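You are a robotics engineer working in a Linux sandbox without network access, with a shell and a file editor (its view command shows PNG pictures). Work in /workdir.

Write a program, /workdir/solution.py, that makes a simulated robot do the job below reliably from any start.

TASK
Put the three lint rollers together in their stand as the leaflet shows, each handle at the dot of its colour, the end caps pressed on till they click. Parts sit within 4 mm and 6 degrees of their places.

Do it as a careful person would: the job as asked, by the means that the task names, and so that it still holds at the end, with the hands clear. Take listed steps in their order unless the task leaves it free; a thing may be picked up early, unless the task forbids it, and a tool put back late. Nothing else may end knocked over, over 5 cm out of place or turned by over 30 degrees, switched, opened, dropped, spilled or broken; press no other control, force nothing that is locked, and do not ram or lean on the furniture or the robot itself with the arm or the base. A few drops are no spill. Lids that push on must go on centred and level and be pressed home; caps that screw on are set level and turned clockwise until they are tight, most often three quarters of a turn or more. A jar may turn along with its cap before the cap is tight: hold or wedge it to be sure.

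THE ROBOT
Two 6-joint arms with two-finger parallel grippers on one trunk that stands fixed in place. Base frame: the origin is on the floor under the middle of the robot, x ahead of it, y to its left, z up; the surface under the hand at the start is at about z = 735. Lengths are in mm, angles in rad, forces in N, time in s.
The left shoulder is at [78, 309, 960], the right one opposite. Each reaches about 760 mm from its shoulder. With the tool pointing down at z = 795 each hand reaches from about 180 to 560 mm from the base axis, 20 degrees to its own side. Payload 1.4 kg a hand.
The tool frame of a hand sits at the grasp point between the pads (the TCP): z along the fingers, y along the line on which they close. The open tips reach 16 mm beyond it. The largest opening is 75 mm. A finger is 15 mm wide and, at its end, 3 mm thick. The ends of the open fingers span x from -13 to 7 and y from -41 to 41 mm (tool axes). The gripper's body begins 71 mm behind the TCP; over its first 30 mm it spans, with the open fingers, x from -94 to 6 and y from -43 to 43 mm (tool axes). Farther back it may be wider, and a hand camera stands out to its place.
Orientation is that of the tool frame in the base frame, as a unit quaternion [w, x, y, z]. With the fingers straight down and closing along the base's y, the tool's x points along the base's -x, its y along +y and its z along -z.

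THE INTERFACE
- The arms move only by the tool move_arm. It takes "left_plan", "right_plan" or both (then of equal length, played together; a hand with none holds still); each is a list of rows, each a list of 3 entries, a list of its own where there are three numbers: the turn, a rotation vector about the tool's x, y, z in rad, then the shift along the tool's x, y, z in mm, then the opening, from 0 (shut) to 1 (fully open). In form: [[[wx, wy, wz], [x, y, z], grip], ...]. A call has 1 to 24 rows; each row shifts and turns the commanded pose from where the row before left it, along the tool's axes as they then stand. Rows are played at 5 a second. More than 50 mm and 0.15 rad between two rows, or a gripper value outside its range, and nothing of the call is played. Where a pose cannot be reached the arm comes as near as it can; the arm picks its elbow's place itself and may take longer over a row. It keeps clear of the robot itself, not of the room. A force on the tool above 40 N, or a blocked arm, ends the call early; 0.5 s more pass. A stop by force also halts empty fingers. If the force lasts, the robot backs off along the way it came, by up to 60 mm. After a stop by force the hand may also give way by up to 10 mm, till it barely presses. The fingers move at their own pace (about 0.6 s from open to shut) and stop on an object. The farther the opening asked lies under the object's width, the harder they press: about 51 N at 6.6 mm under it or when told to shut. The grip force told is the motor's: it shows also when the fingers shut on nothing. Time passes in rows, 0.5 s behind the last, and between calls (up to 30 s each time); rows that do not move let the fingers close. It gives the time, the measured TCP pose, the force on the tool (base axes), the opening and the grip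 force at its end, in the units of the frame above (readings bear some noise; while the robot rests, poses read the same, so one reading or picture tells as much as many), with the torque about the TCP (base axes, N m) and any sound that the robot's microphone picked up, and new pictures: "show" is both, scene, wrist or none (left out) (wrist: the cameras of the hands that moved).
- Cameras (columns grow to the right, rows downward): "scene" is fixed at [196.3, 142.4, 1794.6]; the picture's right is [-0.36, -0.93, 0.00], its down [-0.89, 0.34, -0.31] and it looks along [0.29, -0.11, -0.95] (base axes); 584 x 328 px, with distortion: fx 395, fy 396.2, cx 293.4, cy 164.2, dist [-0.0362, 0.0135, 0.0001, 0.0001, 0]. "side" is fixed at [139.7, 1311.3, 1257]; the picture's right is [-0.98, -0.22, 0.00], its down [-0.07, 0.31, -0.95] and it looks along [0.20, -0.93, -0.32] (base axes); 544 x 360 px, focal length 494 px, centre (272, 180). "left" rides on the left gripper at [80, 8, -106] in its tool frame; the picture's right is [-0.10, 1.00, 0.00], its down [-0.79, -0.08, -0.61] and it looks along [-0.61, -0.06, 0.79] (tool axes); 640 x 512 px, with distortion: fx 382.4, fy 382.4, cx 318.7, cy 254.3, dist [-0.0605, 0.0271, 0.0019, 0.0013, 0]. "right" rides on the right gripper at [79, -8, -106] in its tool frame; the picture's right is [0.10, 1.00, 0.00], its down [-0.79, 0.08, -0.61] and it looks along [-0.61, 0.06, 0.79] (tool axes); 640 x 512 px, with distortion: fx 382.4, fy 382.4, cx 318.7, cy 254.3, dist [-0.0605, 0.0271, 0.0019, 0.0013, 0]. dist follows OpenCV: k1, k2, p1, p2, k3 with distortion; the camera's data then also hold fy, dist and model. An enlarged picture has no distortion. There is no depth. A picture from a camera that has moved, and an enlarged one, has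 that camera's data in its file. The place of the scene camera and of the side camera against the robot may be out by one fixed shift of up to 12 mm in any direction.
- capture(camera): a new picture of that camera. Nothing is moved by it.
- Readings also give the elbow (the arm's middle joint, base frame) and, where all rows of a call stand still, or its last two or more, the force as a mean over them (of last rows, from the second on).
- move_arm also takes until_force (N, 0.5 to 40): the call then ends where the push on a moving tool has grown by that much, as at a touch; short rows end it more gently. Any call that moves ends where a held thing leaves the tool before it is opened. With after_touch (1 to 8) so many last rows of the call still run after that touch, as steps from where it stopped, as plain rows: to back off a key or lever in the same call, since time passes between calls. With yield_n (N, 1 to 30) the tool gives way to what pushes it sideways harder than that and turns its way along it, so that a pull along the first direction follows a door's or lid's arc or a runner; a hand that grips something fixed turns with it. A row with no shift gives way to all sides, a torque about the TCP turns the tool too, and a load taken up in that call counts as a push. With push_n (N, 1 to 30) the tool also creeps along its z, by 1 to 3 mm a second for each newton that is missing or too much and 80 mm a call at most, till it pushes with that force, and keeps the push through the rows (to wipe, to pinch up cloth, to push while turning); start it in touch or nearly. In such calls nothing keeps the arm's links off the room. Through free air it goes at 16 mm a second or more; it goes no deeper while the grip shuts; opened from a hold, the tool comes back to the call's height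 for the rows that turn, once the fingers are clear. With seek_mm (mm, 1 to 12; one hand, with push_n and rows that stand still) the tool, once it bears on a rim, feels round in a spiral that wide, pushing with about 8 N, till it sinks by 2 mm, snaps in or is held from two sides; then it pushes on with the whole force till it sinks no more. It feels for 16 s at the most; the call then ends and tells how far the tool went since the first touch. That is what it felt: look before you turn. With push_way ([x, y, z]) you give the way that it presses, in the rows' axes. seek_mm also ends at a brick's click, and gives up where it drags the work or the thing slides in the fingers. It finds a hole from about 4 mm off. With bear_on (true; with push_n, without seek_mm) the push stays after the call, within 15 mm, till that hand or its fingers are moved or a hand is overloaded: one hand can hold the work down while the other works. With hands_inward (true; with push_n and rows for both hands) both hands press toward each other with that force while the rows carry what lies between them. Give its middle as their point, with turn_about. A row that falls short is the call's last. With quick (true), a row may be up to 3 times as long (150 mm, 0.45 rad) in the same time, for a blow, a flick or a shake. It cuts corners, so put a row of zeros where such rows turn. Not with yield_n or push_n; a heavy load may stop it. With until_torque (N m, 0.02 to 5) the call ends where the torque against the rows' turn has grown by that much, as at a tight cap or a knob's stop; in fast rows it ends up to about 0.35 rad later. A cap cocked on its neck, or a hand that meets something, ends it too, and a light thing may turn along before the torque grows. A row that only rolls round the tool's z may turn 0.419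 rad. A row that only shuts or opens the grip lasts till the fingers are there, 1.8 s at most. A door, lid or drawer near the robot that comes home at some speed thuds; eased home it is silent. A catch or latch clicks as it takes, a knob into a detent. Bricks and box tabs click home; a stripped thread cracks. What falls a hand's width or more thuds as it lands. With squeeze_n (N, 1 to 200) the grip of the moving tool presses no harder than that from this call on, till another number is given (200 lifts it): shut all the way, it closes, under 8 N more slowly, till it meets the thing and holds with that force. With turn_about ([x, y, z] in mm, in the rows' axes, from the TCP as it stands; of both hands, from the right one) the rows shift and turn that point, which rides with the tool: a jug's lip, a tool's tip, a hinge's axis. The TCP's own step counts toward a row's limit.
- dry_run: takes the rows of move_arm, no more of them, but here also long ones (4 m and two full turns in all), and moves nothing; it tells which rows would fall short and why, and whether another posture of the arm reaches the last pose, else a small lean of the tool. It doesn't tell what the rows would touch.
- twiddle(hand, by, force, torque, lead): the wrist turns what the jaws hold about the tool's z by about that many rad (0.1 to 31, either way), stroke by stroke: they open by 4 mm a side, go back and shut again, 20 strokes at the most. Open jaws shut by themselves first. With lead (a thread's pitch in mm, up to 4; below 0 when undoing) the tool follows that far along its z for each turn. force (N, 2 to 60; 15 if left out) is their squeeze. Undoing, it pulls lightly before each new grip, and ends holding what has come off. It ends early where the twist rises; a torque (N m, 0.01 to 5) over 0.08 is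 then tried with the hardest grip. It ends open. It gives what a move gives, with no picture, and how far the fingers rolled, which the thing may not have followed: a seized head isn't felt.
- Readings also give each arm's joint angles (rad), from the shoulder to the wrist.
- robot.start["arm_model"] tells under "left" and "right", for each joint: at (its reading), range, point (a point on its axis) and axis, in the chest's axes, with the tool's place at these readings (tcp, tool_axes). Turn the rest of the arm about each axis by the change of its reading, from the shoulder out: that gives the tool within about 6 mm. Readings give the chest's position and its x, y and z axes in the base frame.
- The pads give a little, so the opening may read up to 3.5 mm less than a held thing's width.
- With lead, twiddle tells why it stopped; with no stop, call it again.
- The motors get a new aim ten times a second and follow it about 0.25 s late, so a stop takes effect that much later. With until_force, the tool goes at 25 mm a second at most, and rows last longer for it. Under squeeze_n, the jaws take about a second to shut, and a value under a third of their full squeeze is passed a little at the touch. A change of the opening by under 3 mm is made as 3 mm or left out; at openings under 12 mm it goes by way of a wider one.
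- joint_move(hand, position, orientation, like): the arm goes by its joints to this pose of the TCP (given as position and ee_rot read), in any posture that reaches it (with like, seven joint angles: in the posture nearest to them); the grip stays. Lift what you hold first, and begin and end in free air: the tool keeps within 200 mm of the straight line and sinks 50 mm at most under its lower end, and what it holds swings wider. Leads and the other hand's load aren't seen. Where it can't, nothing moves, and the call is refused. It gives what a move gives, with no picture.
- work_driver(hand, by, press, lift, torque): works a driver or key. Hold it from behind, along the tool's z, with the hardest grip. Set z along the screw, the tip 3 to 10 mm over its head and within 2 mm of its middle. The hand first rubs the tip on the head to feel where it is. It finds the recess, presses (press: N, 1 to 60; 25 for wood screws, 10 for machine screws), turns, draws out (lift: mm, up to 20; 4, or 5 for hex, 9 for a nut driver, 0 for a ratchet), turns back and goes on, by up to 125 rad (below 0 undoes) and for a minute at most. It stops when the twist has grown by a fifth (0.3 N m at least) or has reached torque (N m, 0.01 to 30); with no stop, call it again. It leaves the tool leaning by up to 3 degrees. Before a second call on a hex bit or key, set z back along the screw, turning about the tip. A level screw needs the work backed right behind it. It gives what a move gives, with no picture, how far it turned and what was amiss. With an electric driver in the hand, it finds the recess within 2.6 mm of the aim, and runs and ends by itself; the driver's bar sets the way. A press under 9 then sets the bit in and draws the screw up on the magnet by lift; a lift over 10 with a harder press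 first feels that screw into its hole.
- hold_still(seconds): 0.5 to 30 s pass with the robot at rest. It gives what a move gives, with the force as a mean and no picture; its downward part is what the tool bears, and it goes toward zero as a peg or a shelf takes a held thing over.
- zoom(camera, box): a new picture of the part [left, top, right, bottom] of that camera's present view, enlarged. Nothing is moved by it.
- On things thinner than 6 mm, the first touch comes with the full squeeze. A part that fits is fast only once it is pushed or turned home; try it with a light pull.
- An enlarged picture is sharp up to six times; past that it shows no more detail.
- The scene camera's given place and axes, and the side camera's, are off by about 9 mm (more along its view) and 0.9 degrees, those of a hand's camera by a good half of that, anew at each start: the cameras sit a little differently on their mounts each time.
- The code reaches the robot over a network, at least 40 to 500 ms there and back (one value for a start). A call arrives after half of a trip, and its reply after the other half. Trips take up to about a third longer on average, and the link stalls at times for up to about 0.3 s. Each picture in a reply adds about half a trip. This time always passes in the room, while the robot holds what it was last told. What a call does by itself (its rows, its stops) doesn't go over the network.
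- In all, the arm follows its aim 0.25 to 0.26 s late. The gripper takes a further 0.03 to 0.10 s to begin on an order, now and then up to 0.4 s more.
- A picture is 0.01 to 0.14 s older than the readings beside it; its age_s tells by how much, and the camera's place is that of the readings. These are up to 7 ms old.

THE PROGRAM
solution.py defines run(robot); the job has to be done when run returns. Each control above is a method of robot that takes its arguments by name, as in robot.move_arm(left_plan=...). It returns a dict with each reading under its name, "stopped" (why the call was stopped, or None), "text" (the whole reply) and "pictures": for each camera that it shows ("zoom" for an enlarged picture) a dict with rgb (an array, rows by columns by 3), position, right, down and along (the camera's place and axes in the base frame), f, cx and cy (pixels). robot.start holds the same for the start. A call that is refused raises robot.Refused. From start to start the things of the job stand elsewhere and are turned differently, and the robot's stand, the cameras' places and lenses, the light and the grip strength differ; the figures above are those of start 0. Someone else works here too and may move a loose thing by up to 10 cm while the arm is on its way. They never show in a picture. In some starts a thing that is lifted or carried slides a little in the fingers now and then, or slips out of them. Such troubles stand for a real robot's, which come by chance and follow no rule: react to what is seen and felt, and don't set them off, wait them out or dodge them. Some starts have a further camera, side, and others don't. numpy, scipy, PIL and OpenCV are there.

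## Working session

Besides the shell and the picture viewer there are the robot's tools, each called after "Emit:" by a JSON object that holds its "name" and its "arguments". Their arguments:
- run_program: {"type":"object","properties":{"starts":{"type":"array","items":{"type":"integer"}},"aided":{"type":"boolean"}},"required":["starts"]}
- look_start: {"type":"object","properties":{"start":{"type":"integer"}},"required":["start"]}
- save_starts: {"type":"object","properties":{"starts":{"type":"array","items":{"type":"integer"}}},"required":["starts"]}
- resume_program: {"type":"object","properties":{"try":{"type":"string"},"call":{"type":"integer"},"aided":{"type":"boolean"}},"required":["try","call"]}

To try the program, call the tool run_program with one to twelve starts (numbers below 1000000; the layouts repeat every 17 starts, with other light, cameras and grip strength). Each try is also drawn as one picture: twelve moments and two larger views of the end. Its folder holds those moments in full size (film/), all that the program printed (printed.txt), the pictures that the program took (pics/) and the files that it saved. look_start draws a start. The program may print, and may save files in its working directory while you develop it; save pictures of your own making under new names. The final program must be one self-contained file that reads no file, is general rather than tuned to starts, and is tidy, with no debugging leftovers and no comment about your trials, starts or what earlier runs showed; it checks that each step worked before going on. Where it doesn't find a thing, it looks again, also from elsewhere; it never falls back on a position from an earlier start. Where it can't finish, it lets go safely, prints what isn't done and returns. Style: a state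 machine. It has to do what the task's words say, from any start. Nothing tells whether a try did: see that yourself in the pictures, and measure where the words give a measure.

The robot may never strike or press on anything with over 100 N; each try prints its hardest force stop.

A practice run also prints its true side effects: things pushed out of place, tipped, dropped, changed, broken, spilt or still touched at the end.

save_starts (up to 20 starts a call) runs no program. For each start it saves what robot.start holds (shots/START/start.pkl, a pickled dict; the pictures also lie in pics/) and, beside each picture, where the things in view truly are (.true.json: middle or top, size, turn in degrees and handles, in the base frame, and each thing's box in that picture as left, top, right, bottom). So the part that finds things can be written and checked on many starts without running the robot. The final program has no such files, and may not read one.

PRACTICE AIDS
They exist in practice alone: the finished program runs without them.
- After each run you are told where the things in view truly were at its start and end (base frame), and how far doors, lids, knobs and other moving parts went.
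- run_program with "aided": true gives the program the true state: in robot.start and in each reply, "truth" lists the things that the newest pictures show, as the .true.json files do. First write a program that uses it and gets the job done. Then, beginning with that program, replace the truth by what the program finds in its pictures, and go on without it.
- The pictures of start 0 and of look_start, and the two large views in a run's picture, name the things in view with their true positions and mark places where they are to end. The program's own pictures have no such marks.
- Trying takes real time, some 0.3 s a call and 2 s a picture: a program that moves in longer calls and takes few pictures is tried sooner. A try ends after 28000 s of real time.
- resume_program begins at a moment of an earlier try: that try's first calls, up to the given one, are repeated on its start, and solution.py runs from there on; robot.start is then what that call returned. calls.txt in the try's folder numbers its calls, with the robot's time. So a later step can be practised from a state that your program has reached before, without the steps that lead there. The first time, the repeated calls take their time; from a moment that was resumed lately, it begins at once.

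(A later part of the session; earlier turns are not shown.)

```bash
cd /workdir; cat src/c_vision.py src/d_model.py
```

```text
# ---------------------------------------------------------------- pictures

class View:
    """A picture with its lens. Points are given in the camera's frame."""

    def __init__(self, picture):
        self.rgb = picture["rgb"]
        self.size = np.array(self.rgb.shape[1::-1])
        self.f = np.array([picture["f"], picture.get("fy", picture["f"])], float)
        self.centre = np.array([picture["cx"], picture["cy"]], float)
        self.dist = np.array(picture.get("dist", np.zeros(5)), float)
        self.smooth = cv2.GaussianBlur(self.rgb.astype(np.float32), (0, 0), 0.8)
        self.known = {}

    def pixels(self, X):
        x, y = np.moveaxis(np.clip(X[..., :2] / np.maximum(X[..., 2:], 1), -1.5, 1.5), -1, 0)
        k1, k2, p1, p2, k3 = self.dist
        r = x * x + y * y
        bent = [x * k + 2 * p1 * x * y + p2 * (r + 2 * x * x), y * k + p1 * (r + 2 * y * y) + 2 * p2 * x * y]
        return np.stack(bent, -1) * self.f + self.centre

    def shows(self, u, margin=4):
        return ((u > margin) & (u < self.size - 1 - margin)).all(-1)

    def colours(self, u):
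        return sample(self.smooth, u)

    def project(self, T, X, D):
        """Pixels and normals of edge points at pose T, and how the pixels move with a twist of T."""
        u = self.pixels(apply(T, X))
        along = unit(self.pixels(apply(T, X + 0.1 * D)) - u)
        steps = np.diag([1e-2] * 3 + [1e-4] * 3)
        J = np.stack([(self.pixels(apply(T @ twist(d), X)) - u) / d.sum() for d in steps], -1)
        return u, along[:, ::-1] * (1, -1), J

    def find_edges(self, u, normal, reach):
        """Offsets along the normals to the likeliest edges within reach, and weights for their contrast."""
        half = int(2 * reach + 2)
        d = np.arange(-half, half + 1.0)
        line = u[:, None] + normal[:, None] * np.r_[-half - 1, d, half + 1][:, None]
        across = 1.5 * normal[:, None, ::-1] * (1, -1)
        colour = sum(self.colours(line + k * across) for k in (-1, 0, 1)) / 3
        change, mean = (colour[:, 2:] - colour[:, :-2]) / 2, colour.mean(1, keepdims=True) + 1
        change -= 0.6 * unit(mean) * (change * unit(mean)).sum(-1, keepdims=True)    # shadows count for less
        slope = np.linalg.norm(change, axis=-1) * 28 / np.sqrt(mean.sum(-1) + 50)
        peak = np.zeros(slope.shape, bool)
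        peak[:, 1:-1] = (slope[:, 1:-1] >= slope[:, :-2]) & (slope[:, 1:-1] > slope[:, 2:])
        merit = peak * np.minimum(slope, 10 + 0.2 * slope) * np.exp(-0.5 * (d / reach) ** 2)
        k = np.clip(merit.argmax(1), 1, 2 * half - 1)
        a, b, c = (slope[np.arange(len(k)), k + i] for i in (-1, 0, 1))
        offset = d[k] + np.clip(0.5 * (a - c) / np.minimum(a - 2 * b + c, -1e-6), -0.5, 0.5)
        return offset, np.clip((b - 1.5) / 3, 0, 1) * (merit.max(1) > 0)

    def remember(self, key, function, *arguments):
            self.known[key] = function(self, *arguments)

    def field(self, blur):
        return self.remember(blur, edge_field, blur)


def sample(image, u):
    grid = u.reshape(len(u), -1, 2).astype(np.float32)
    values = cv2.remap(image, grid, None, cv2.INTER_LINEAR, borderMode=cv2.BORDER_REPLICATE)
    return values.reshape(u.shape[:-1] + image.shape[2:])


def edge_field(view, blur):
    """The direction of the edges as (cos, sin) of twice its angle, with a length that saturates at one."""
    total = view.smooth.sum(-1, keepdims=True)
    image = np.dstack([400 * view.smooth / (total + 30), 0.3 * total])
    gx, gy = cv2.Sobel(image, -1, 1, 0) / 8, cv2.Sobel(image, -1, 0, 1) / 8
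    field = np.dstack([(gx * gx - gy * gy).sum(-1), 2 * (gx * gy).sum(-1)])
    strength = (gx * gx + gy * gy).sum(-1, keepdims=True)
    return cv2.GaussianBlur(field / (strength + 36), (0, 0), blur)


def double_angle(normal):
    return np.column_stack([normal[:, 0] ** 2 - normal[:, 1] ** 2, 2 * normal[:, 0] * normal[:, 1]])


class Fit:
    """A pose in the camera's frame as the edges give it, starting from a guess with a covariance.

    share: how many of the expected edge points were found; support: the same for those that fix the
    least certain direction; surprise: the squared distance from the guess, in standard deviations.
    """

    def __init__(self, view, edges, guess, cov):
        self.view, self.edges, self.guess, self.cov = view, edges, guess, cov + spread(0.1, 0.15)
        self.T, self.count, self.share, self.support, self.surprise = guess, 0, 0.0, 0.0, 0.0
        X, D = edges(guess)
        self.expected = len(X)
        if len(X) < 12:
            return
        u, normal, J = view.project(guess, X, D)
        doubt = np.sqrt(np.einsum("nij,jk,nik->n", J, cov, J).mean())
        starts = self.search(u, normal, J, doubt) if doubt > 2.5 else [np.zeros(6)]
        results = [self.refine(guess @ twist(start), 4.0 if doubt > 1.5 else 2.5) for start in starts]
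        self.T, self.count, self.share, self.support, self.surprise, self.info, self.slope = max(
            results, key=lambda result: result[2] + 0.3 * result[3] - 0.004 * result[4])

    @property
    def good(self):
        return bool(self.share > 0.6 and self.support > 0.2 and self.count >= 20 and self.surprise < 30)

    def search(self, u, normal, J, doubt):
        """A few distinct twists at which the edges of the picture run like those of the shape."""
        keep = RNG.permutation(len(u))[:100]
        u, J, wanted = u[keep], J[keep], double_angle(normal[keep])
        root = np.linalg.cholesky(self.cov)
        moves = (J @ root).reshape(-1, 6).T

        def merit(z, blur):
            found = sample(self.view.field(blur), u + (z @ moves).reshape(len(z), -1, 2))
            return (found * wanted).sum(-1).mean(1) * blur - 0.004 * (z * z).sum(1)

        z = 1.4 * RNG.standard_normal((int(np.clip(30 * doubt ** 2, 500, 24000)), 6))
        z = z[np.argsort(-merit(z, 3))[:40]]
        for size, blur in ((4, 3), (2.5, 3), (2, 1.5), (1, 1.5)):
            tries = z[:, None] + RNG.standard_normal((len(z), 30, 6)) * min(size / doubt, 0.7)
            merits = merit(tries.reshape(-1, 6), blur).reshape(len(z), -1)
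            z = tries[np.arange(len(z)), merits.argmax(1)][np.argsort(-merits.max(1))]
        chosen = []
        for candidate in z:
            if len(chosen) < 3 and all(((candidate - other) @ moves).std() > 3 for other in chosen):
                chosen.append(candidate)
        return [root @ candidate for candidate in chosen]

    def refine(self, T, reach):
        """Draws the shape onto the nearest edges. A seventh unknown is how much fatter it looks than it is."""
        prior = block_diag(np.linalg.inv(self.cov), 1 / 0.35 ** 2)
        for reach in (reach, reach, 2.0, 1.5, 1.3, 1.3):
            X, D = self.edges(T)
            if len(X) < 12:
                return T, 0, 0.0, 0.0, 0.0, None, None
            u, normal, J = self.view.project(T, X, D)
            offset, contrast = self.view.find_edges(u, normal, reach)
            A = np.column_stack([np.einsum("ni,nij->nj", normal, J), np.ones(len(X))])
            moved, step = np.r_[untwist(inv(self.guess) @ T), 0], np.zeros(7)
            worth = min(0.5, 30 / len(X)) / 0.35 ** 2    # neighbouring points share their errors
            for _ in range(5):
                weight = worth * contrast / (1 + ((offset - A @ step) / (0.6 * reach)) ** 2) ** 2
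                info = A.T @ (A * weight[:, None])
                step = np.linalg.solve(info + prior, A.T @ (weight * offset) - prior @ moved)
            T = T @ twist(step[:6])
        rest = offset - A @ step
        found = (np.abs(rest) < 1.0) & (contrast > 0.3)
        support = eigvalsh(worth * A[found].T @ A[found] + prior, worth * A.T @ A + prior)[0]
        moved = untwist(inv(self.guess) @ T)
        info = info[:6, :6] - np.outer(info[6, :6], info[6, :6]) / (info + prior)[6, 6]
        return T, found.sum(), found.mean(), support, moved @ prior[:6, :6] @ moved, info, A[:, :6].T @ (weight * rest)


def sweep(view, eye, shape, rest, turns, count=8):
    """Poses on the table at which the shape's edges run like those in the picture, the likeliest first."""
    (near, far), (right, left) = AREA
    grid = box(np.arange(-60, 60, 3), np.arange(-60, 60, 3), [0])
    field, found = view.field(3), []
    for x, y, turn in itertools.product(np.arange(near + 60, far + 60, 120), np.arange(right + 60, left + 60, 120), turns):
        placed = pose(rot(turn * DEG * UP), (x, y, TABLE)) @ rest
        T = inv(eye) @ placed
        if T[2, 3] < 50 or not view.shows(view.pixels(T[:3, 3]), -90 * view.f[0] / T[2, 3]):
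            continue
        X, D = shape.edges(inv(T)[:3, 3])
        keep = np.linspace(0, len(X) - 1, 64).astype(int)
        u, normal, J = view.project(T, X[keep], D[keep])
        moves = (grid @ placed[:3, :3] @ J[..., :3].reshape(-1, 3).T).reshape(len(grid), -1, 2)
        merit = sample(field, u + moves).reshape(len(grid), -1) @ double_angle(normal).ravel()
        peaks = np.flatnonzero(merit == cv2.dilate(merit.reshape(40, 40), np.ones((9, 9))).ravel())
        found += [(merit[k], shift(*grid[k]) @ placed) for k in peaks[np.argsort(-merit[peaks])[:4]]]
    chosen = []
    for _, T in sorted(found, key=lambda entry: -entry[0]):
        if len(chosen) < count and all(np.linalg.norm(T[:3, 3] - other[:3, 3]) > 15 for other in chosen):
            chosen.append(T)
    return chosen


# ---------------------------------------------------------------- the model of the scene

class Frame:
    """A pose against a parent frame. Its error is a twist in the filter's state."""

    def __init__(self, T, parent=None):
        self.T, self.parent, self.J, self.at = T, parent, np.eye(6), None

    @property
    def pose(self):
        return self.parent.pose @ self.T if self.parent else self.T

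    def correct(self, d):
        self.T = self.T @ twist(d)


class Filter:
    """An iterated Kalman filter over a tree of frames."""

    def __init__(self):
        self.frames, self.P = [], np.zeros((0, 0))

    def add(self, frame, cov):
        frame.at = slice(len(self.P), len(self.P) + len(cov))
        self.frames.append(frame)
        self.P = block_diag(self.P, cov)
        return frame

    def loosen(self, at, cov):
        self.P[at, at] += cov

    def forget(self, at, cov):
        self.P[at], self.P[:, at] = 0, 0
        self.loosen(at, cov)

    def jacobian(self, frame):
        J, below = np.zeros((6, len(self.P))), np.eye(4)
        while frame:
            J[:, frame.at] = adjoint(inv(below)) @ frame.J
            below, frame = frame.T @ below, frame.parent
        return J

    def between(self, a, b):
        """The pose of b in a, and how it changes with the state."""
        T = inv(a.pose) @ b.pose
        return T, self.jacobian(b) - adjoint(inv(T)) @ self.jacobian(a)

    def doubt(self, a, b):
        H = self.between(a, b)[1]
        return H @ self.P @ H.T

    def attach(self, frame, parent):
        frame.T, H = self.between(parent, frame)
        frame.parent = parent
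        self.P[frame.at] = H @ self.P
        self.P[:, frame.at] = self.P @ H.T

    def observe(self, a, b, T, info, slope=np.zeros(6)):
        """Takes in that b lies at T in a, with this information matrix."""
        done = np.zeros(len(self.P))
        for _ in range(3):
            guess, H = self.between(a, b)
            PH = self.P @ H.T
            gain = PH @ np.linalg.inv(np.eye(6) + info @ H @ PH)
            step = gain @ (slope - info @ (untwist(inv(T) @ guess) - H @ done)) - done
            for frame in self.frames:
                frame.correct(step[frame.at])
            done += step
        self.P -= gain @ info @ PH.T
        self.P = (self.P + self.P.T) / 2


class Arm(Frame):
    """The tool's frame. The joints: base yaw, shoulder, elbow, wrist pitch, wrist yaw, roll."""

    LOW = np.array([-2.58, -1.535, 0.4, -1.535, 0.035, -2.059])
    HIGH = np.array([3.02, 2.059, 3.054, 1.535, 3.106, 2.059])
    REST = np.array([0, 0, 90, 90, 90, 0]) * DEG
    AXES = np.eye(3)[[2, 1, 1, 1, 0, 2]]
    LINKS = np.array([(20, 0, 0), (0, 0, 264), (245, 0, 60), (0, 0, -74), (0, 0, 0), (-44, 0, -166.3)])
    LEADS = np.outer((1, -1), (0.27, 0.9, 0.55, 0.3, 0.35, 0.35)) * DEG
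    # Errors of each joint: jitter, offset, gain, backlash and sag; then of each link's length.
    ERRORS = np.r_[np.array([[0.04] * 6, [2, 2, 2, 3.5, 3, 3.5], [0.6] * 6, [0.12] * 6, [0.5] * 6]).ravel() * DEG,
                   [1.0] * 6]

    def __init__(self, name, side):
        self.mount = shift(60, 300 * side, 960)
        super().__init__(np.eye(4), Frame(self.mount))
        self.name, self.side, self.signs = name, side, np.array([-side, 1, 1, 1, side, side], float)
        self.errors, self.play, self.q = np.zeros(36), np.zeros(6), None
        self.way = np.ones(6)
        self.leads = self.LEADS.copy()
        self.aim = self.camera = self.held = None
        self.in_step = self.calibrated = False
        self.grip, self.opening = 1.0, OPEN

    def chain(self, q, stretch=np.zeros(6)):
        """The frames of the six joints and the tool, against the arm's base."""
        frames, T = [], np.eye(4)
        for axis, angle, link, extra in zip(self.AXES, (q - self.REST) * self.signs, self.LINKS, stretch):
            frames.append(T @ pose(rot(axis * angle)))
            T = frames[-1] @ shift(*(link + extra * unit(link)))
        return np.array(frames), T @ pose(DOWN)

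    def nominal(self, q):
        return self.mount @ self.chain(q)[1]

    def inverse(self, T):
        """The joint angles that read as the pose T, or None."""
        wrist = apply(inv(self.mount) @ T, (-44, 0, -166.3))
        yaw = heading(wrist)
        R = rot(-yaw * UP) @ T[:3, :3]
        lean = np.arctan2(-R[0, 2], -R[2, 2])
        x, z = np.hypot(*wrist[:2]) + 74 * np.sin(lean) - 20, wrist[2] + 74 * np.cos(lean)
        fore = np.hypot(245, 60)
        cosine = (x * x + z * z - 264 ** 2 - fore ** 2) / (2 * 264 * fore)
        if abs(cosine) >= 1:
            return None
        bend = np.arccos(cosine)
        shoulder = np.arctan2(x, z) - np.arctan2(fore * np.sin(bend), 264 + fore * cosine)
        elbow = bend + np.arctan2(60, 245) - np.pi / 2
        R = rot([0, -lean, 0]) @ R @ DOWN
        angles = (yaw, shoulder, elbow, lean - shoulder - elbow,
                  np.arctan2(-R[1, 2], R[2, 2]), np.arctan2(-R[0, 1], R[0, 0]))
        return self.REST + self.signs * angles

    def actual(self, q):
        """Where the tool truly is against the base at these readings, and how that changes with the errors."""
        frames, T = self.chain(q)
        axes = np.einsum("nij,nj->ni", frames[:, :3, :3], self.AXES) * self.signs[:, None]
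        sag = np.cross(axes, T[:3, 3] - frames[:, :3, 3])[:, 2] / 400
        causes = np.hstack([np.diag(cause) for cause in (np.ones(6), np.ones(6), q - self.REST, self.play, sag)])
        frames, T = self.chain(q + causes @ self.errors[:30], self.errors[30:])
        axes = np.einsum("nij,nj->ni", frames[:, :3, :3], self.AXES) * self.signs[:, None]
        turns = np.hstack([np.cross(frames[:, :3, 3], axes), axes]).T
        stretches = np.hstack([np.einsum("nij,nj->ni", frames[:, :3, :3], unit(self.LINKS)), np.zeros((6, 3))]).T
        return T, adjoint(inv(T)) @ np.hstack([turns @ causes, stretches])

    def at_joints(self, q):
        return self.parent.T @ self.actual(q)[0]

    @property
    def lead(self):
        """How far the command has to run ahead of each joint, the way it last went."""
        return np.where(self.way > 0, *self.leads)

    def solve(self, T, rounds=3):
        """The readings at which the tool truly has the pose T, or None."""
        q = self.inverse(T)
        for _ in range(rounds):
            if q is not None:
                q = self.inverse(self.nominal(q) @ inv(self.at_joints(q)) @ T)
        return q

    def reach(self, T):
        q = self.solve(T)
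        if self.margin(q) < 0.02:
            raise Trouble(f"a pose is out of the {self.name} arm's reach")
        return q

    def learn(self, goal, moved):
        """Corrects the leads by what the joints that moved fell short of their goal."""
        short = np.clip(goal - self.q, -0.8 * DEG, 0.8 * DEG) * moved
        self.leads[(self.way < 0).astype(int), np.arange(6)] += 0.35 * short
        self.leads = np.clip(self.leads, self.LEADS - 0.9 * DEG, self.LEADS + 0.9 * DEG)

    def levers(self, point):
        """How a point of the tool moves with each joint."""
        here = apply(self.pose, point)
        return np.array([apply(self.at_joints(self.q + d), point) - here for d in 1e-4 * np.eye(6)]).T * 1e4

    def steps(self, start, goal, step):
        """Poses on the way between two joint angles, at most step mm apart."""
        for count in itertools.count(1 + int(np.abs(goal - start).max() / 0.14)):
            poses = [self.nominal(q) for q in np.linspace(start, goal, count + 1)]
            rows = np.array([untwist(inv(a) @ b) for a, b in zip(poses, poses[1:])])
            if (np.linalg.norm(rows.reshape(-1, 2, 3), axis=2) < (step, min(step * 0.006, 0.14))).all():
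                return poses[1:]

    def margin(self, q):
        return -1.0 if q is None else min((q - self.LOW).min(), (self.HIGH - q).min())

    def correct(self, d):
        self.errors += d
        self.T, self.J = self.actual(self.q)


class Part(Frame):
    """A thing on the table, in a hand, or in its place on the stand."""

    def __init__(self, kind, parent):
        super().__init__(np.eye(4), parent)
        self.kind, self.shape = kind, SHAPES[kind]
        self.lost, self.colours, self.failures = True, None, 0

    @property
    def middle(self):
        return apply(self.pose, self.shape.centre)

    @property
    def upright(self):
        return self.pose[2, 2] > 0.9

    def about(self, frame, mm, degrees):
        """The covariance of the part's twist for shifts and turns along the axes of this pose."""
        A = adjoint(inv(self.pose) @ frame)
        return A @ spread(mm, degrees) @ A.T

    def on_table(self, mm, degrees):
        return self.about(pose(p=self.middle), (mm, mm, 0.2), (0.2, 0.2, degrees))

    def slack(self):
        """How it may have moved unseen."""
        if isinstance(self.parent, Arm):
            return self.about(self.parent.pose, (5, 1, 5), (2, 6, 2))
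        if not isinstance(self.parent, Part):
            return self.on_table(5, 4)
        if self.kind == "handle":
            return self.about(self.pose @ shift(z=20), (0.5, 0.5, 2), (2, 2, 2))
        return spread((0.5, 0.5, 5), 1)
```

```bash
cd /workdir; cat src/e_rig.py
```

```text
# ---------------------------------------------------------------- moving and looking

class Trouble(Exception):
    """A step did not work."""


def camera_pose(picture):
    U, _, V = np.linalg.svd(np.column_stack([picture["right"], picture["down"], picture["along"]]))
    return pose(U @ V, picture["position"])


class Rig:
    """The robot, with all that is known about it and about the things on the table."""

    def __init__(self, robot):
        self.robot, self.filter = robot, Filter()
        self.clutter, self.clicks = np.zeros((0, 3)), 0
        self.world = self.filter.add(Frame(np.eye(4)), np.zeros((6, 6)))
        self.scene = self.filter.add(Frame(camera_pose(robot.start["pictures"]["scene"])), spread((9, 9, 15), 1))
        self.arms = [Arm("left", 1), Arm("right", -1)]
        for arm in self.arms:
            self.filter.add(arm.parent, spread(8, 0.6))
            self.filter.add(arm, np.diag(Arm.ERRORS ** 2))
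        self.parts = [self.filter.add(Part(kind, self.world), np.zeros((6, 6)))
                      for kind in ("stand", "leaflet") + tuple(np.repeat(STEPS, 3))]
        self.read(robot.start)
        for arm in self.arms:
            arm.aim = arm.nominal(arm.q)
            mount = inv(arm.aim) @ camera_pose(robot.start["pictures"][arm.name])
            arm.camera = self.filter.add(Frame(mount, arm), spread((4, 4, 8), 0.7))

    def read(self, reply):
        for arm in self.arms:
            q = np.delete(reply[arm.name + "_joint angles"], 2)
            place = arm.nominal(q)[:3, 3]
            J = np.array([arm.nominal(q + d)[:3, 3] - place for d in 3e-4 * np.eye(6)]).T
            q += 3e-4 * J.T @ np.linalg.solve(J @ J.T + 0.1 ** 2 * np.eye(3), reply[arm.name + "_position"] - place)
            if arm.q is not None and np.abs(q - arm.q).max() > 1.5e-3:
                moved = np.abs(q - arm.q)
                arm.play = np.clip(arm.play + (q - arm.q) / 3e-3, -1, 1)
                self.filter.forget(slice(arm.at.start, arm.at.start + 6), np.diag(Arm.ERRORS[:6] ** 2))
                self.filter.loosen(slice(arm.at.start + 6, arm.at.start + 12), np.diag(moved) * (0.1 * DEG) ** 2)
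            arm.q, arm.opening = q, reply[arm.name + "_opening"]
            arm.force, arm.squeeze = np.array(reply[arm.name + "_wrist_force"]), reply[arm.name + "_grip_force"]
            arm.correct(0)
        self.clicks += "click" in str(reply.get("sound", ""))
        return reply

    # ---- moving

    def play(self, arm, poses, **options):
        """Commands these poses, one a row. Tells why that was stopped, if it was."""
        for first in range(0, len(poses), 24):
            rows = []
            for T in poses[first:first + 24]:
                step, arm.aim = untwist(inv(arm.aim) @ T), T
                rows.append([step[3:].tolist(), step[:3].tolist(), arm.grip])
            stopped = self.read(self.robot.move_arm(**{arm.name + "_plan": rows}, **options))["stopped"]
            if stopped:
                arm.aim, arm.in_step = arm.nominal(arm.q), False
                return stopped
        return None

    def follow(self, arm, path, step=45.0, rest=0, **options):
        """Takes the joints through these angles, leading them against their friction, in rows of at most step mm."""
        poses, command, start = [], arm.inverse(arm.aim), arm.q
        for goal in path:
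            arm.way = np.where(np.abs(goal - start) > 0.1 * DEG, np.sign(goal - start), arm.way)
            if np.abs(start + arm.lead - command).max() > 0.3 * DEG and step < 45:
                poses += arm.steps(command, start + arm.lead, 45)
                command = start + arm.lead
            poses += arm.steps(command, goal + arm.lead, step)
            start, command = goal, goal + arm.lead
        return self.play(arm, poses + poses[-1:] * rest, **options)

    def nudge(self, arm, move, run_up=0.0, step=4.0):
        """Turns some joints by these angles while the others rest in the middle of their friction."""
        goal, moved = arm.q + move, move != 0
        arm.way = np.where(moved, np.sign(move if np.isscalar(run_up) else run_up), arm.way)
        end = goal + np.where(moved, arm.lead, arm.leads.mean(0))
        start = end - move if np.isscalar(run_up) else goal - run_up + arm.leads.mean(0)
        poses = arm.steps(arm.inverse(arm.aim), start, 45)
        stopped = self.play(arm, poses + poses[-1:] + arm.steps(start, end, step))
        return goal, moved, stopped

    def settle(self, arm, point, target, within, along_shoulder=False, tries=10):
        """Brings a point of the tool to within these bounds of the target, with the lightest joints that can.

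        With along_shoulder it is enough that turning the shoulder would bring it there.
        """
        for _ in range(tries):
            J, error = arm.levers(point), target - apply(arm.pose, point)
            rises = J[2] > 0
            if along_shoulder:
                flat = np.eye(3) - np.outer(J[:, 1] / J[2, 1], UP)
                J, error = flat @ J, flat @ error
            J, error = J / np.c_[list(within)], error / within
            if np.linalg.norm(error) < 1:
                return True
            for joints in ([4], [3], [3, 4], [2, 3], [2, 3, 4], [0, 2, 3], [0, 1, 2, 3]):
                move = np.zeros(6)
                move[joints] = np.linalg.solve(J[:, joints].T @ J[:, joints] + 100 * np.eye(len(joints)), J[:, joints].T @ error)
                if np.linalg.norm(error - J @ move) < 0.65 and np.abs(move).max() < 1.0 * DEG:
                    break
            goal, moved, _ = self.nudge(arm, move, np.where(rises, -1, 1) * (move != 0) * 0.9 * DEG)
            arm.learn(goal, moved)
        return False

    def jump(self, arm, q):
        """Goes to these joint angles by an absolute command, which also tells the commanded pose anew."""
        T = arm.nominal(q)
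        x, y, z, w = Rotation.from_matrix(T[:3, :3]).as_quat()
        self.read(self.robot.joint_move(hand=arm.name, position=T[:3, 3].tolist(), orientation=[w, x, y, z],
                                        like=np.insert(q, 2, 0).tolist()))
        arm.aim, arm.in_step = T, True

    def set_opening(self, arm, opening, rows=3, **options):
        arm.grip = float(np.clip(opening / OPEN, 0, 1))
        return self.play(arm, [arm.aim] * rows, **options)

    def obstacles(self, *without):
        return np.vstack([np.zeros((0, 3))] + [apply(part.pose, part.shape.cloud) for part in self.parts
                                               if not (part.lost or part in without or part.parent in self.arms)])

    @staticmethod
    def clearance(cloud, T, shape):
        """The gap between a shape at the pose T and the table or these points."""
        return min(shape.gap(apply(inv(T), cloud)), apply(T, shape.points)[:, 2].min() - TABLE)

    def room(self, arm, cloud, T, opening):
        load = self.clearance(cloud, T @ arm.held.T, arm.held.shape) if arm.held else 50
        return min(self.clearance(cloud, T, hand_shape(round(opening))), load)

    def route(self, arm, goal):
        """Joint angles that lead to the goal with the hand and its load clear of everything."""
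        cloud = np.vstack([self.obstacles(), self.clutter])

        def gap(q):
            T = arm.at_joints(q)
            return self.room(arm, cloud, T, max(arm.opening, arm.grip * OPEN)), T[:3, 3]

        def free(a, b):
            at, length = 0.0, np.abs(b - a) @ (600, 600, 450, 250, 200, 140)
            while at < length:
                room, place = gap(a + (b - a) * at / length)
                if room < min([25] + [end - 2 + 0.15 * np.linalg.norm(place - spot) for end, spot in ends]):
                    return False
                at += max(room, 12)
            return True

        def aside(q, size):
            T = arm.nominal(q)
            inward = unit((arm.mount - T)[:3, 3] * (1, 1, 0))
            move = size * RNG.uniform((0.2, -0.2, -0.4), (1, 1, 0.4)) @ [UP, inward, np.cross(UP, inward)]
            q = arm.inverse(pose(rot(np.cross(UP, inward) * RNG.uniform(0, size / 400)) @ T[:3, :3], T[:3, 3] + move))
            return q if arm.margin(q) > 0.05 else None

        ends = [gap(arm.q), gap(goal)]
        for size in np.r_[0, np.linspace(40, 260, 150)]:
            path = [arm.q] + [q for q in (aside(arm.q, size), aside(goal, size)) if size and q is not None] + [goal]
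            if all(free(a, b) for a, b in zip(path, path[1:])):
                return path[1:]
        raise Trouble(f"no free way for the {arm.name} arm")

    def travel(self, arm, goal):
        if not arm.in_step:
            self.jump(arm, arm.q + arm.lead)
        stopped = self.follow(arm, self.route(arm, goal), rest=1)
        if stopped:
            raise Trouble(f"the {arm.name} arm was stopped on its way: {stopped}")

    def slide(self, arm, T, step=10.0, **options):
        """Moves the tool to T on a straight line."""
        start = arm.pose
        move = untwist(inv(start) @ T)
        count = 1 + int(np.linalg.norm(move * (1, 1, 1, 150, 150, 150)) / 30)
        return self.follow(arm, [arm.reach(start @ twist(move * k / count)) for k in range(1, count + 1)], step, **options)

    # ---- looking

    def visible(self, view, camera, part):
        """The edges of the part that the camera can see, as a function of its pose in the camera's frame."""
        others = [(other.shape, inv(other.pose) @ part.pose) for other in self.parts if not (other is part or other.lost)]

        def edges(T):
            eye = inv(T)[:3, 3]
            X, D = part.shape.edges(eye)
            seen = view.shows(view.pixels(apply(T, X))) & (apply(T, X)[:, 2] > 30)
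            fingers = [(hand_shape(round(camera.parent.opening), False), camera.T @ T)] if camera.parent else []
            for shape, into in others + fingers:
                if seen.any():
                    seen[seen] = ~shape.hides(apply(into, X[seen]), apply(into, eye), 1.2)
            return X[seen], D[seen]
        return edges

    def see(self, view, camera, part):
        """Follows a part. True: it is seen; False: it is not where it should be; None: the picture does not tell."""
        edges, guess = self.visible(view, camera, part), inv(camera.pose) @ part.pose
        doubt, slack = self.filter.doubt(camera, part), part.slack()
        fit = Fit(view, edges, guess, doubt)
        if fit.expected < 30:
            return None
        if not (fit.good and fit.share > 0.8 and fit.support > 0.4 and fit.surprise < 15):
            shifted = Fit(view, edges, guess, doubt + slack)
            better = not fit.good or shifted.share > fit.share + 0.08 or shifted.support > fit.support + 0.3
            if shifted.good and shifted.share > 0.7 and (better or fit.surprise > 15):
                fit = shifted
                self.filter.loosen(part.at, slack)
            elif not fit.good:
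                return None if max(fit.share, shifted.share) > 0.6 else False
        self.take_in(camera, part, fit)
        return True

    def take_in(self, camera, part, fit):
        telling = np.r_[np.ones(5), part.kind not in ROUND]
        self.filter.observe(camera, part, fit.T, fit.info * np.outer(telling, telling), fit.slope * telling)

    def see_fingers(self, view, arm):
        """Finds how the camera sits on the hand."""
        fit = Fit(view, lambda T: finger_edges(arm.opening), inv(arm.camera.T), self.filter.doubt(arm.camera, arm))
        if fit.good:
            self.filter.observe(arm.camera, arm, fit.T, fit.info / 2, fit.slope / 2)
        return fit.good

    def capture(self, name):
        return View(self.robot.capture(camera=name)["pictures"][name])

    def look(self, arm, parts, fingers=False):
        """Follows these parts in a picture from the hand, and tells for each what see tells."""
        view = self.capture(arm.name)
        if fingers:
            self.see_fingers(view, arm)
        return {part: self.see(view, arm.camera, part) for part in parts if not part.lost}

    def vantage(self, arm, point, distance, turn=0.0):
        """Takes the hand to where its camera sees this point clear of the fingers."""
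        cloud, options = self.obstacles(), []
        for pitch, farther, aside in itertools.product(range(10, 60, 10), (0, 50, 110, 190), (0, -15, 15)):
            R = tool_axes(heading(point - arm.mount[:3, 3]) + (turn + aside) * DEG, pitch * DEG)
            T = pose(R, point - R @ (arm.camera.T[:3, 3] + (distance + farther) * unit(np.array([-0.33, 0, 1]))))
            options.append((abs(pitch - 20) + 0.5 * farther + abs(aside), T))
        for _, T in sorted(options, key=lambda option: option[0]):
            if arm.margin(arm.solve(T)) > 0.1 and self.room(arm, cloud, T, OPEN) > 30:
                return self.travel(arm, arm.solve(T))
        raise Trouble(f"the {arm.name} hand has no place to look from")

    def park(self, arm):
        yaw = arm.side * 65 * DEG
        goal = arm.inverse(pose(tool_axes(yaw, 15 * DEG), apply(arm.mount, rot(yaw * UP) @ (290, 0, 45))))
        if np.abs(goal - arm.q).max() > 0.05:
            self.travel(arm, goal)

    def find(self, view, camera, part):
        """Searches the table in the picture for a lost part."""
        best = None
        for rest, turns in RESTS[part.kind]:
            for T in view.remember((part.kind, rest.tobytes()), sweep, camera.pose, part.shape, rest, turns):
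                part.T, part.parent = T, self.world
                if any(np.linalg.norm(other.middle - part.middle) < 25 for other in self.parts if not other.lost):
                    continue
                ray = pose(turn_onto(UP, camera.pose[:3, 3] - part.middle), part.middle)
                depth = np.sqrt(self.filter.doubt(self.world, camera)[2, 2]) + 1
                cov = part.on_table(*SEARCH_DOUBT[part.kind]) + part.about(ray, (0, 0, depth), (1, 1, 0))
                fit = Fit(view, self.visible(view, camera, part), inv(camera.pose) @ T, cov)
                if fit.good and fit.share > 0.68 and (best is None or fit.share > best[0].share):
                    best = fit, T
        if best:
            fit, part.T = best
            self.filter.forget(part.at, part.on_table(25, 8))
            self.take_in(camera, part, fit)
            part.lost = False
            part.colours = view.colours(view.pixels(apply(fit.T, SWATCHES.get(part.kind, np.zeros((1, 3))))))

    def note_clutter(self, view):
        """Takes whatever else shows more than a straight edge on the table to be an obstacle as high as a bottle."""
        field = view.field(1.5).copy()
        for part in self.parts:
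            if not part.lost:
                u = view.pixels(apply(inv(self.scene.pose) @ part.pose, part.shape.points)).astype(np.int32)
                outline = cv2.convexHull(u)
                cv2.fillConvexPoly(field, outline, (0, 0))
                cv2.polylines(field, [outline], True, (0, 0), 60)
        strong = (np.linalg.norm(field, axis=-1) > 0.55).astype(np.float32)
        bent = cv2.blur(strong, (45, 45)) - np.linalg.norm(cv2.blur(unit(field) * strong[..., None], (45, 45)), axis=-1)
        ground = box(np.arange(*AREA[0], 8.0), np.arange(*AREA[1], 8.0), [TABLE])
        u = view.pixels(apply(inv(self.scene.pose), ground))
        ground = ground[(sample(cv2.blur(strong, (13, 13)), u) > 0.12) & (sample(bent, u) > 0.025)]
        rays = self.scene.pose[:3, 3] - ground
        self.clutter = np.vstack([ground + rays * height / rays[:, 2:] for height in (10, 45, 80)])

    def overview(self, points):
        """One sharp picture from above of all around these points, pieced together from enlargements."""
        plain = View(self.robot.start["pictures"]["scene"])
        u = plain.pixels(apply(inv(self.scene.pose), points))
        u = u[plain.shows(u, 0)]
        scale = np.linalg.norm(self.scene.pose[:3, 3] - points.mean(0)) * 1.5 / plain.f[0]
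        tile = plain.size / scale
        corner = np.clip(u.min(0) - 10, 0, plain.size - tile)
        cells = np.unique(((u - corner) // (tile - 6)).astype(int), axis=0)
        f, centre = plain.f[0] * scale, (plain.centre - corner) * scale
        size = tuple(int(n) for n in (cells.max(0) + 1) * (tile - 6) * scale + 30)
        canvas = np.zeros((size[1], size[0], 3), np.uint8)
        for cell in cells:
            low = np.clip(corner + cell * (tile - 6), 0, plain.size - tile - 1e-3)
            piece = self.robot.zoom(camera="scene", box=np.r_[low, low + tile].tolist())["pictures"]["zoom"]
            k = f / piece["f"]
            M = np.array([[k, 0, centre[0] - k * piece["cx"]], [0, k, centre[1] - k * piece["cy"]]])
            cv2.warpAffine(piece["rgb"], M, size, canvas, cv2.INTER_CUBIC, cv2.BORDER_TRANSPARENT)
        return View({"rgb": canvas, "f": f, "cx": centre[0], "cy": centre[1]})
```

```bash
cd /workdir; cat src/f_job.py
```

```text
# ---------------------------------------------------------------- the job

# height: where the part is pinched; pad: the point of the tool that does it; mouth and seat: the heights
# at which the part's underside meets its support and comes to rest, over the stand's foot or the handle's.
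Kind = collections.namedtuple("Kind", "height pad width opening squeeze mouth seat")
KINDS = {"handle": Kind(142, (0, 0, 11), 8, 30, 1, STAND_TOP, 8),
         "spool": Kind(56, (-3, 0, 2), 23, 50, 25, HANDLE_LENGTH, COLLAR_TOP),
         "refill": Kind(50, (-3, 0, 2), 38, 62, 12, COLLAR_TOP + SPOOL_HEIGHT, COLLAR_TOP + FLANGE_TOP),
         "cap": Kind(8.5, (0, 0, 11), 36, 56, 30, HANDLE_LENGTH, COLLAR_TOP + SPOOL_HEIGHT)}
PIVOT = (-6, 0, 11)    # the point of the tool about which a lightly pinched rod turns


class Job:
    """The state machine. Each state is a method that returns the next one."""

    def __init__(self, robot):
        self.rig = Rig(robot)
        self.stand, self.leaflet = self.rig.parts[:2]
        self.rollers = [[], [], []]
        self.spots = []
        self.arm, self.part, self.socket, self.relay = self.rig.arms[0], None, None, None
        self.grasp = self.turn = None
        self.troubles = 0

    def run(self, state):
        while state:
            try:
                state = state()
            except Trouble as trouble:
                print("Trouble:", trouble)
                state = self.recover

    # ---- planning

    def loose(self, kind):
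        return [part for part in self.rig.parts if part.kind == kind and not any(part in roller for roller in self.rollers)]

    def socket_of(self, handle):
        """The socket whose dot has the handle's colour."""
        def tint(colours):
            return colours / colours.sum(-1, keepdims=True)
        handles = [part for part in self.rig.parts if part.kind == "handle"]
        tints, dots = np.array([tint(part.colours.mean(0)) for part in handles]), tint(self.stand.colours)
        order = min(itertools.permutations(range(3)), key=lambda order: np.abs(tints - dots[list(order)]).sum())
        return order[handles.index(handle)]

    def place(self, kind, socket, height):
        """The upright pose of a part at this height over its support's foot."""
        T = self.stand.pose @ shift(SOCKET_XS[socket], SOCKET_Y, height)
        return T if kind == "handle" else pose(T[:3, :3], apply(self.rollers[socket][0].pose, (0, 0, height)))

    def merit(self, arm, poses, opening, cloud):
        """How well these tool poses suit the arm: above zero they are within reach and clear of the known things."""
        margin = min(arm.margin(arm.solve(T, 1)) for T in poses)
        if margin < 0.06:
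            return -np.inf
        hand = hand_shape(opening)
        gap, unknown = (min(hand.gap(apply(inv(T), points)) for T in poses) for points in (cloud, self.rig.clutter))
        return -np.inf if gap < 4 else min(margin, 0.25) * 60 + min(gap, 20) + 0.7 * np.clip(unknown, -20, 15)

    def tool_at(self, kind, T, yaw, pitch):
        """The tool's pose that pinches a part which has the pose T."""
        return pose(tool_axes(yaw, pitch * DEG), apply(T, (0, 0, KINDS[kind].height))) @ inv(shift(*KINDS[kind].pad))

    def best_yaw(self, arm, kind, places, pitch, cloud):
        """The merit and the tool's pose that best suit a round part at the first of these poses, and at the others."""
        options = []
        for turn in (0, -15, 15, -30, 30, -50, 50):
            yaw = heading((places[0] - arm.mount)[:3, 3]) + turn * DEG
            poses = [self.tool_at(kind, T, yaw, pitch) for T in places]
            merit = self.merit(arm, poses + [poses[0] @ shift(z=-80)], KINDS[kind].opening, cloud)
            options.append((merit - 0.08 * abs(turn) - 0.15 * abs(pitch - 25), poses[0]))
        return max(options, key=lambda option: option[0])

    def plan_move(self, arm, part, start, places):
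        """The merit and the grasp for taking a round part from the pose start to these poses."""
        cloud, options = self.rig.obstacles(part), []
        for pitch in (15, 25, 35, 45, 55):
            merit, grasp = self.best_yaw(arm, part.kind, [start, shift(z=40) @ start], pitch, cloud)
            if merit > -np.inf:
                merit += self.best_yaw(arm, part.kind, places, pitch, cloud)[0]
            options.append((merit, grasp))
        return max(options, key=lambda option: option[0])

    def plan_round(self, part):
        """Chooses the arm and the grasp, and a spot on the table where one arm cannot do it all."""
        kind = KINDS[part.kind]
        places = [self.place(part.kind, self.socket, height) for height in (kind.seat, kind.mouth + 30)]
        options = [self.plan_move(arm, part, part.pose, places) + (arm,) for arm in self.rig.arms]
        merit, grasp, arm = max(options, key=lambda option: option[0] + 8 * (option[2] is self.arm))
        if merit > 20:
            return arm, grasp, None
        left, right = self.rig.arms
        cloud = np.vstack([self.rig.obstacles(part), self.rig.clutter])
        ends = np.array(self.spots)[RNG.integers(len(self.spots), size=(300, 2))]
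        spots = ends[:, 0] + RNG.random((300, 1)) * (ends[:, 1] - ends[:, 0])
        room = np.array([np.linalg.norm(cloud[:, :2] - spot, axis=1).min() for spot in spots])
        far = np.max([np.linalg.norm(spots - arm.mount[:2, 3], axis=1) for arm in (left, right)], 0)
        for spot in spots[np.argsort(0.15 * far - np.minimum(room, 75))[:6]]:
            T = shift(*spot, TABLE)
            for giver, taker in ((right, left), (left, right)):
                first, relay_grasp = self.plan_move(giver, part, part.pose, [T, shift(z=40) @ T])
                if first > max(merit, 0) + 5 and self.plan_move(taker, part, T, places)[0] > max(merit, 0) + 5:
                    return giver, relay_grasp, T
        if merit == -np.inf:
            raise Trouble(f"no way to take a {part.kind}")
        return arm, grasp, None

    def plan_handle(self, arm, part):
        cloud, yaw = self.rig.obstacles(part), heading(part.pose[:3, 2])
        options = []
        for pitch in range(-10, 45, 5):
            T = self.tool_at("handle", part.pose, yaw, pitch)
            options.append((self.merit(arm, [T, T @ shift(z=-50)], 30, cloud) - 0.4 * pitch, T))
        merit, grasp = max(options, key=lambda option: option[0])
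        if merit == -np.inf:
            raise Trouble("no way to take a handle")
        return grasp

    # ---- states

    def survey(self):
        """Finds the lost things from above, with the arms out of the way."""
        rig = self.rig
        for arm in rig.arms:
            rig.park(arm)
        view = rig.overview(box(np.arange(*AREA[0], 20), np.arange(*AREA[1], 20), (TABLE, TABLE + 80)))
        for part in rig.parts:
            if not part.lost and part.parent is rig.world and part is not self.leaflet:
                part.lost = rig.see(view, rig.scene, part) is False
        for part in rig.parts:
            if part.lost:
                rig.find(rig.capture("scene") if part is self.leaflet else view, rig.scene, part)
                if not part.lost and part is not self.leaflet:
                    self.spots.append(part.middle[:2])
        rig.note_clutter(view)
        return self.choose

    def choose(self):
        """Picks the next part, in the leaflet's order."""
        step = min(len(roller) for roller in self.rollers)
        if step == len(STEPS):
            return self.finish
        parts = [part for part in self.loose(STEPS[step]) if not part.lost]
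        if self.stand.lost or not parts:
            raise Trouble(f"a {STEPS[step]} or the stand was not found")
        self.part = min(parts, key=lambda part: 500 * part.failures + np.linalg.norm(part.middle - self.stand.middle))
        if self.part.kind == "handle":
            self.socket, self.arm, self.relay = self.socket_of(self.part), self.rig.arms[0], None
            self.grasp = self.plan_handle(self.arm, self.part)
        else:
            self.socket = [len(roller) for roller in self.rollers].index(step)
            self.arm, self.grasp, self.relay = self.plan_round(self.part)
        for arm in self.rig.arms:
            if arm is not self.arm:
                self.rig.park(arm)
        return self.fetch if self.arm.calibrated else self.calibrate

    def calibrate(self):
        """Learns the errors of the arm and its camera from the fingers and the stand."""
        rig, arm, seen = self.rig, self.arm, 0
        for distance, turn in ((420, 0), (340, 15), (340, -15), (480, 10), (380, -25)):
            arm.grip = 1.0
            rig.vantage(arm, self.stand.middle, distance, turn)
            if rig.look(arm, [self.stand], fingers=True)[self.stand]:
                rig.look(arm, rig.parts[2:])
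                seen += 1
            if seen == 2:
                arm.calibrated = True
                return self.choose
        self.stand.lost = True
        raise Trouble("the hand's camera does not find the stand")

    def confirm(self, seen):
        if seen is False:
            self.part.lost = True
            raise Trouble(f"a {self.part.kind} is not where it was")
        return seen

    def fetch(self):
        """Closes in on the part, looking at each stage, and pinches it."""
        rig, arm, part, kind = self.rig, self.arm, self.part, KINDS[self.part.kind]
        relative = inv(part.pose) @ self.grasp
        arm.grip = kind.opening / OPEN
        if part.kind == "handle":
            rig.vantage(arm, part.middle, 280)
            self.confirm(rig.look(arm, [part] + [other for other in self.loose("handle") if other is not part])[part])
        rig.travel(arm, arm.reach(part.pose @ relative @ shift(z=-50 if part.kind == "handle" else -80)))
        self.confirm(rig.look(arm, [part], fingers=True)[part])
        rig.slide(arm, part.pose @ relative @ shift(z=-25), step=15)
        self.confirm(rig.look(arm, [part])[part])
        low = part.kind in ("handle", "cap")
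        rig.slide(arm, shift(z=3 * low) @ part.pose @ relative, step=5)
        for _ in range(3):
            target = apply(part.pose @ relative, kind.pad)
            rig.settle(arm, kind.pad, target, (2.5, 2.5, 1.2 if low else 4))
            self.confirm(rig.look(arm, [part])[part])
            if np.linalg.norm(apply(part.pose @ relative, kind.pad) - target) < 1.5:
                break
        if part.kind == "handle":
            self.pinch_lightly()
        else:
            rig.set_opening(arm, 0, rows=6, squeeze_n=kind.squeeze)
        if not -4 < arm.opening - kind.width < 2:
            raise Trouble(f"the fingers did not close on the {part.kind}")
        rig.filter.attach(part, arm)
        arm.held = part
        part.T = shift(y=-apply(part.T, (0, 0, kind.height))[1]) @ part.T
        rig.filter.loosen(part.at, part.about(arm.pose, 0.5, (1.5, 1, 2)))
        return self.raise_handle if part.kind == "handle" else self.lift

    def pinch_lightly(self):
        """Takes the rod so lightly that it can turn between the fingers."""
        rig, arm, gap = self.rig, self.arm, 7.7
        for _ in range(12):
            rig.set_opening(arm, 14, squeeze_n=200)
            rig.set_opening(arm, gap, rows=5)
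            say('   pinch',gap,arm.opening,arm.squeeze)
            if 0.7 <= arm.squeeze <= 1.6:
                return
            gap += 0.15 if arm.squeeze > 1.6 else -0.15
        raise Trouble("no light hold on the rod")

    def plan_raise(self):
        """Joint angles that raise the rod with the butt on the table, till the handle hangs as its socket needs it."""
        rig, arm, part = self.rig, self.arm, self.part
        butt, pivot = apply(part.pose, (0, 0, 5)) - 4 * UP, apply(arm.pose, PIVOT)
        rod, cloud = part.pose[:3, 2], rig.obstacles()
        across, pitch = np.cross(rod, UP), np.arcsin(arm.pose[:3, 2] @ rod) / DEG
        yaw = heading(np.cross(self.stand.pose[:3, 0], UP) * np.sign(self.stand.pose[1, 0]))
        top = self.place("handle", self.socket, STAND_TOP + 35)
        lean = next((lean for lean in range(25, 55, 5) if arm.margin(arm.solve(self.tool_at("handle", top, yaw, lean))) > 0.15), 55)

        def waypoint(angle, tilt, drag):
            raising = shift(*(butt - (5 * angle * DEG + drag) * rod)) @ pose(rot(across * angle * DEG)) @ shift(*-butt)
            T = pose(rot(across * tilt * DEG) @ arm.pose[:3, :3], apply(raising, pivot)) @ inv(shift(*PIVOT))
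            q, handle = arm.solve(T, 2), part.shape.gap(apply(inv(raising @ part.pose), cloud))
            return q if arm.margin(q) > 0.04 and min(handle, hand_shape(8).gap(apply(inv(T), cloud))) > 6 else None

        for last, drag in sorted(itertools.product(range(-10, 35, 5), range(0, 150, 30)), key=lambda way: 8 * way[0] + way[1]):
            path = [waypoint(k * min(last + 90 - lean, 80), k * k * (last - pitch), k * drag) for k in np.linspace(1, 0.1, 7)]
            if all(q is not None for q in path):
                say('   raise',lean,last,drag)
                return path[::-1]
        raise Trouble("a handle cannot be raised where it lies")

    def raise_handle(self):
        """Lets the handle's weight turn it between the fingers, then holds it fast and sees how it sits."""
        rig, arm, part = self.rig, self.arm, self.part
        butt = part.pose[:3, 3]
        rig.follow(arm, self.plan_raise(), step=12)
        watch(rig, butt + 70 * UP)
        rig.set_opening(arm, 0, rows=5, squeeze_n=200)
        pivot, lying = shift(*PIVOT), part.T
        view, fits = rig.capture(arm.name), []
        for turned in np.arange(0, 110, 10):
            part.T = pivot @ pose(rot([0, -turned * DEG, 0])) @ inv(pivot) @ lying
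            doubt = part.about(arm.pose @ pivot, (4, 0.7, 4), (2, 5, 2)) + spread((0, 0, 5), (0, 0, 10))
            fits.append(Fit(view, rig.visible(view, arm.camera, part), inv(arm.camera.pose) @ part.pose, doubt))
        fit = max(fits, key=lambda fit: fit.good * (fit.count * fit.share - 0.3 * fit.surprise))
        if not fit.good:
            raise Trouble("the handle is not seen in the fingers")
        part.T = arm.camera.T @ fit.T
        rig.filter.forget(part.at, fit.cov)
        rig.take_in(arm.camera, part, fit)
        return self.insert

    def lift(self):
        rig, arm = self.rig, self.arm
        rig.slide(arm, shift(z=35) @ arm.pose, step=15)
        if rig.look(arm, [self.part])[self.part] is False:
            raise Trouble(f"the {self.part.kind} is not in the fingers")
        return self.insert if self.relay is None else self.set_down

    def best_turn(self, places):
        """How to turn the held part about its axis at these upright poses."""
        arm, part = self.arm, self.part
        cloud, options = self.rig.obstacles(), []
        ahead = heading((places[0] @ inv(part.T))[:3, 0] * -1) - heading((places[0] - arm.mount)[:3, 3])
        for turn in np.arange(0, 360, 180 if part.kind == "handle" else 10) * DEG:
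            aside = abs((ahead + turn + np.pi) % (2 * np.pi) - np.pi)
            if aside < 100 * DEG:
                poses = [T @ pose(rot(turn * UP)) @ inv(part.T) for T in places]
                merit = self.merit(arm, poses + [poses[0] @ shift(z=-60)], KINDS[part.kind].width + 16, cloud)
                options.append((merit - 0.08 * aside / DEG, turn))
        merit, turn = max(options)
        if merit == -np.inf:
            raise Trouble(f"the {part.kind} cannot be brought to its place as it is held")
        return pose(rot(turn * UP))

    def set_down(self):
        """Stands the part on the table for the other arm."""
        rig, arm, part = self.rig, self.arm, self.part
        turn = self.best_turn([self.relay, shift(z=40) @ self.relay])
        rig.travel(arm, arm.reach(shift(z=30) @ self.relay @ turn @ inv(part.T)))
        if rig.look(arm, [part])[part] is False:
            raise Trouble(f"the {part.kind} is not in the fingers")
        rig.slide(arm, shift(z=-3) @ self.relay @ turn @ inv(part.T), step=5, until_force=5)
        self.let_go(rig.world, pose(turn_onto(part.pose[:3, 2], UP) @ part.pose[:3, :3], [*part.pose[:2, 3], TABLE]))
        rig.filter.forget(part.at, part.on_table(2, 1))
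        self.confirm(rig.look(arm, [part])[part])
        return self.choose

    def let_go(self, parent, T):
        rig, arm, part = self.rig, self.arm, self.part
        rig.set_opening(arm, KINDS[part.kind].width + 16)
        part.T, part.parent, arm.held = T, parent, None
        rig.slide(arm, arm.pose @ shift(z=-60), step=15)

    def insert(self):
        """Lines the part up over its support and feeds it on."""
        rig, arm, part, kind = self.rig, self.arm, self.part, KINDS[self.part.kind]
        around = [self.stand] + self.rollers[self.socket] + [part]
        self.turn = self.best_turn([self.place(part.kind, self.socket, height) for height in (kind.seat, kind.mouth + 30)])

        def tool(height):
            return self.place(part.kind, self.socket, height) @ self.turn @ inv(part.T)

        def look():
            seen = rig.look(arm, around)
            if seen[part] is False:
                raise Trouble(f"the {part.kind} is not in the fingers")

        if part.kind == "handle":
            back = unit(tool(0)[:3, 0] * (1, 1, 0)) * max(0, 3.2 * np.arccos(-tool(0)[2, 2]) / DEG - 45)
            rig.travel(arm, arm.reach(shift(*back) @ tool(kind.mouth + 55)))
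            look()
        rig.travel(arm, arm.reach(tool(kind.mouth + 28)))
        look()
        for attempt in range(10):
            rig.slide(arm, tool(kind.mouth + 16))
            look()
            foot, drift = part.T[:3, 3], arm.levers(part.T[:3, 3])[:, 1]
            rig.slide(arm, shift(*(9 * drift / drift[2])) @ tool(kind.mouth - 1), step=4)
            look()
            rig.settle(arm, foot, self.place(part.kind, self.socket, kind.mouth - 1)[:3, 3], (0.6, 0.6, 1), True)
            watch(rig, part.pose[:3, 3], 6)
            rig.nudge(arm, np.eye(6)[1] * (kind.mouth - 11 - self.height()) / drift[2])
            watch(rig, part.pose[:3, 3], 6)
            if self.height() < kind.mouth - 5 or part.kind == "cap":
                return self.seat
            if self.rollers[self.socket]:
                rig.filter.loosen(around[1].at, around[1].slack() / 4)
        raise Trouble(f"the {part.kind} does not go on")

    def height(self):
        """How high the held part's underside is over its support's foot."""
        return (self.part.pose - self.place(self.part.kind, self.socket, 0))[2, 3]

    def seat(self):
        """Lowers the part home, lets go and backs off."""
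        rig, arm, part, kind = self.rig, self.arm, self.part, KINDS[self.part.kind]
        roller = self.rollers[self.socket]
        home = self.place(part.kind, self.socket, kind.seat)
        home[:2, 3] = self.place("handle", self.socket, 0)[:2, 3]
        if part.kind == "cap":
            for _ in range(3):
                rig.slide(arm, shift(z=-25) @ arm.pose, step=3, until_force=15 + 8 * _)
                watch(rig, part.pose[:3, 3], 6)
        else:
            rig.slide(arm, shift(z=-5) @ home @ self.turn @ inv(part.T), step=6)
        watch(rig, part.pose[:3, 3] + 40 * UP, 6)
        parent = roller[0] if roller else self.stand
        offset = (0, 0, kind.seat) if roller else (SOCKET_XS[self.socket], SOCKET_Y, kind.seat)
        self.let_go(parent, shift(*offset) @ (np.eye(4) if roller else self.turn))
        rig.filter.forget(part.at, part.slack())
        roller.append(part)
        rig.filter.loosen(roller[0].at, roller[0].slack() / 2)
        return self.check

    def check(self):
        rig, arm = self.rig, self.arm
        rig.vantage(arm, self.stand.middle + 70 * UP, 300)
        rig.look(arm, [self.stand] + sum(self.rollers, []))
        return self.choose

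    def recover(self):
        return None

    def finish(self):
        for arm in self.rig.arms:
            self.rig.park(arm)
        return None


def run(robot):
    job = Job(robot)
    job.run(job.survey)
```

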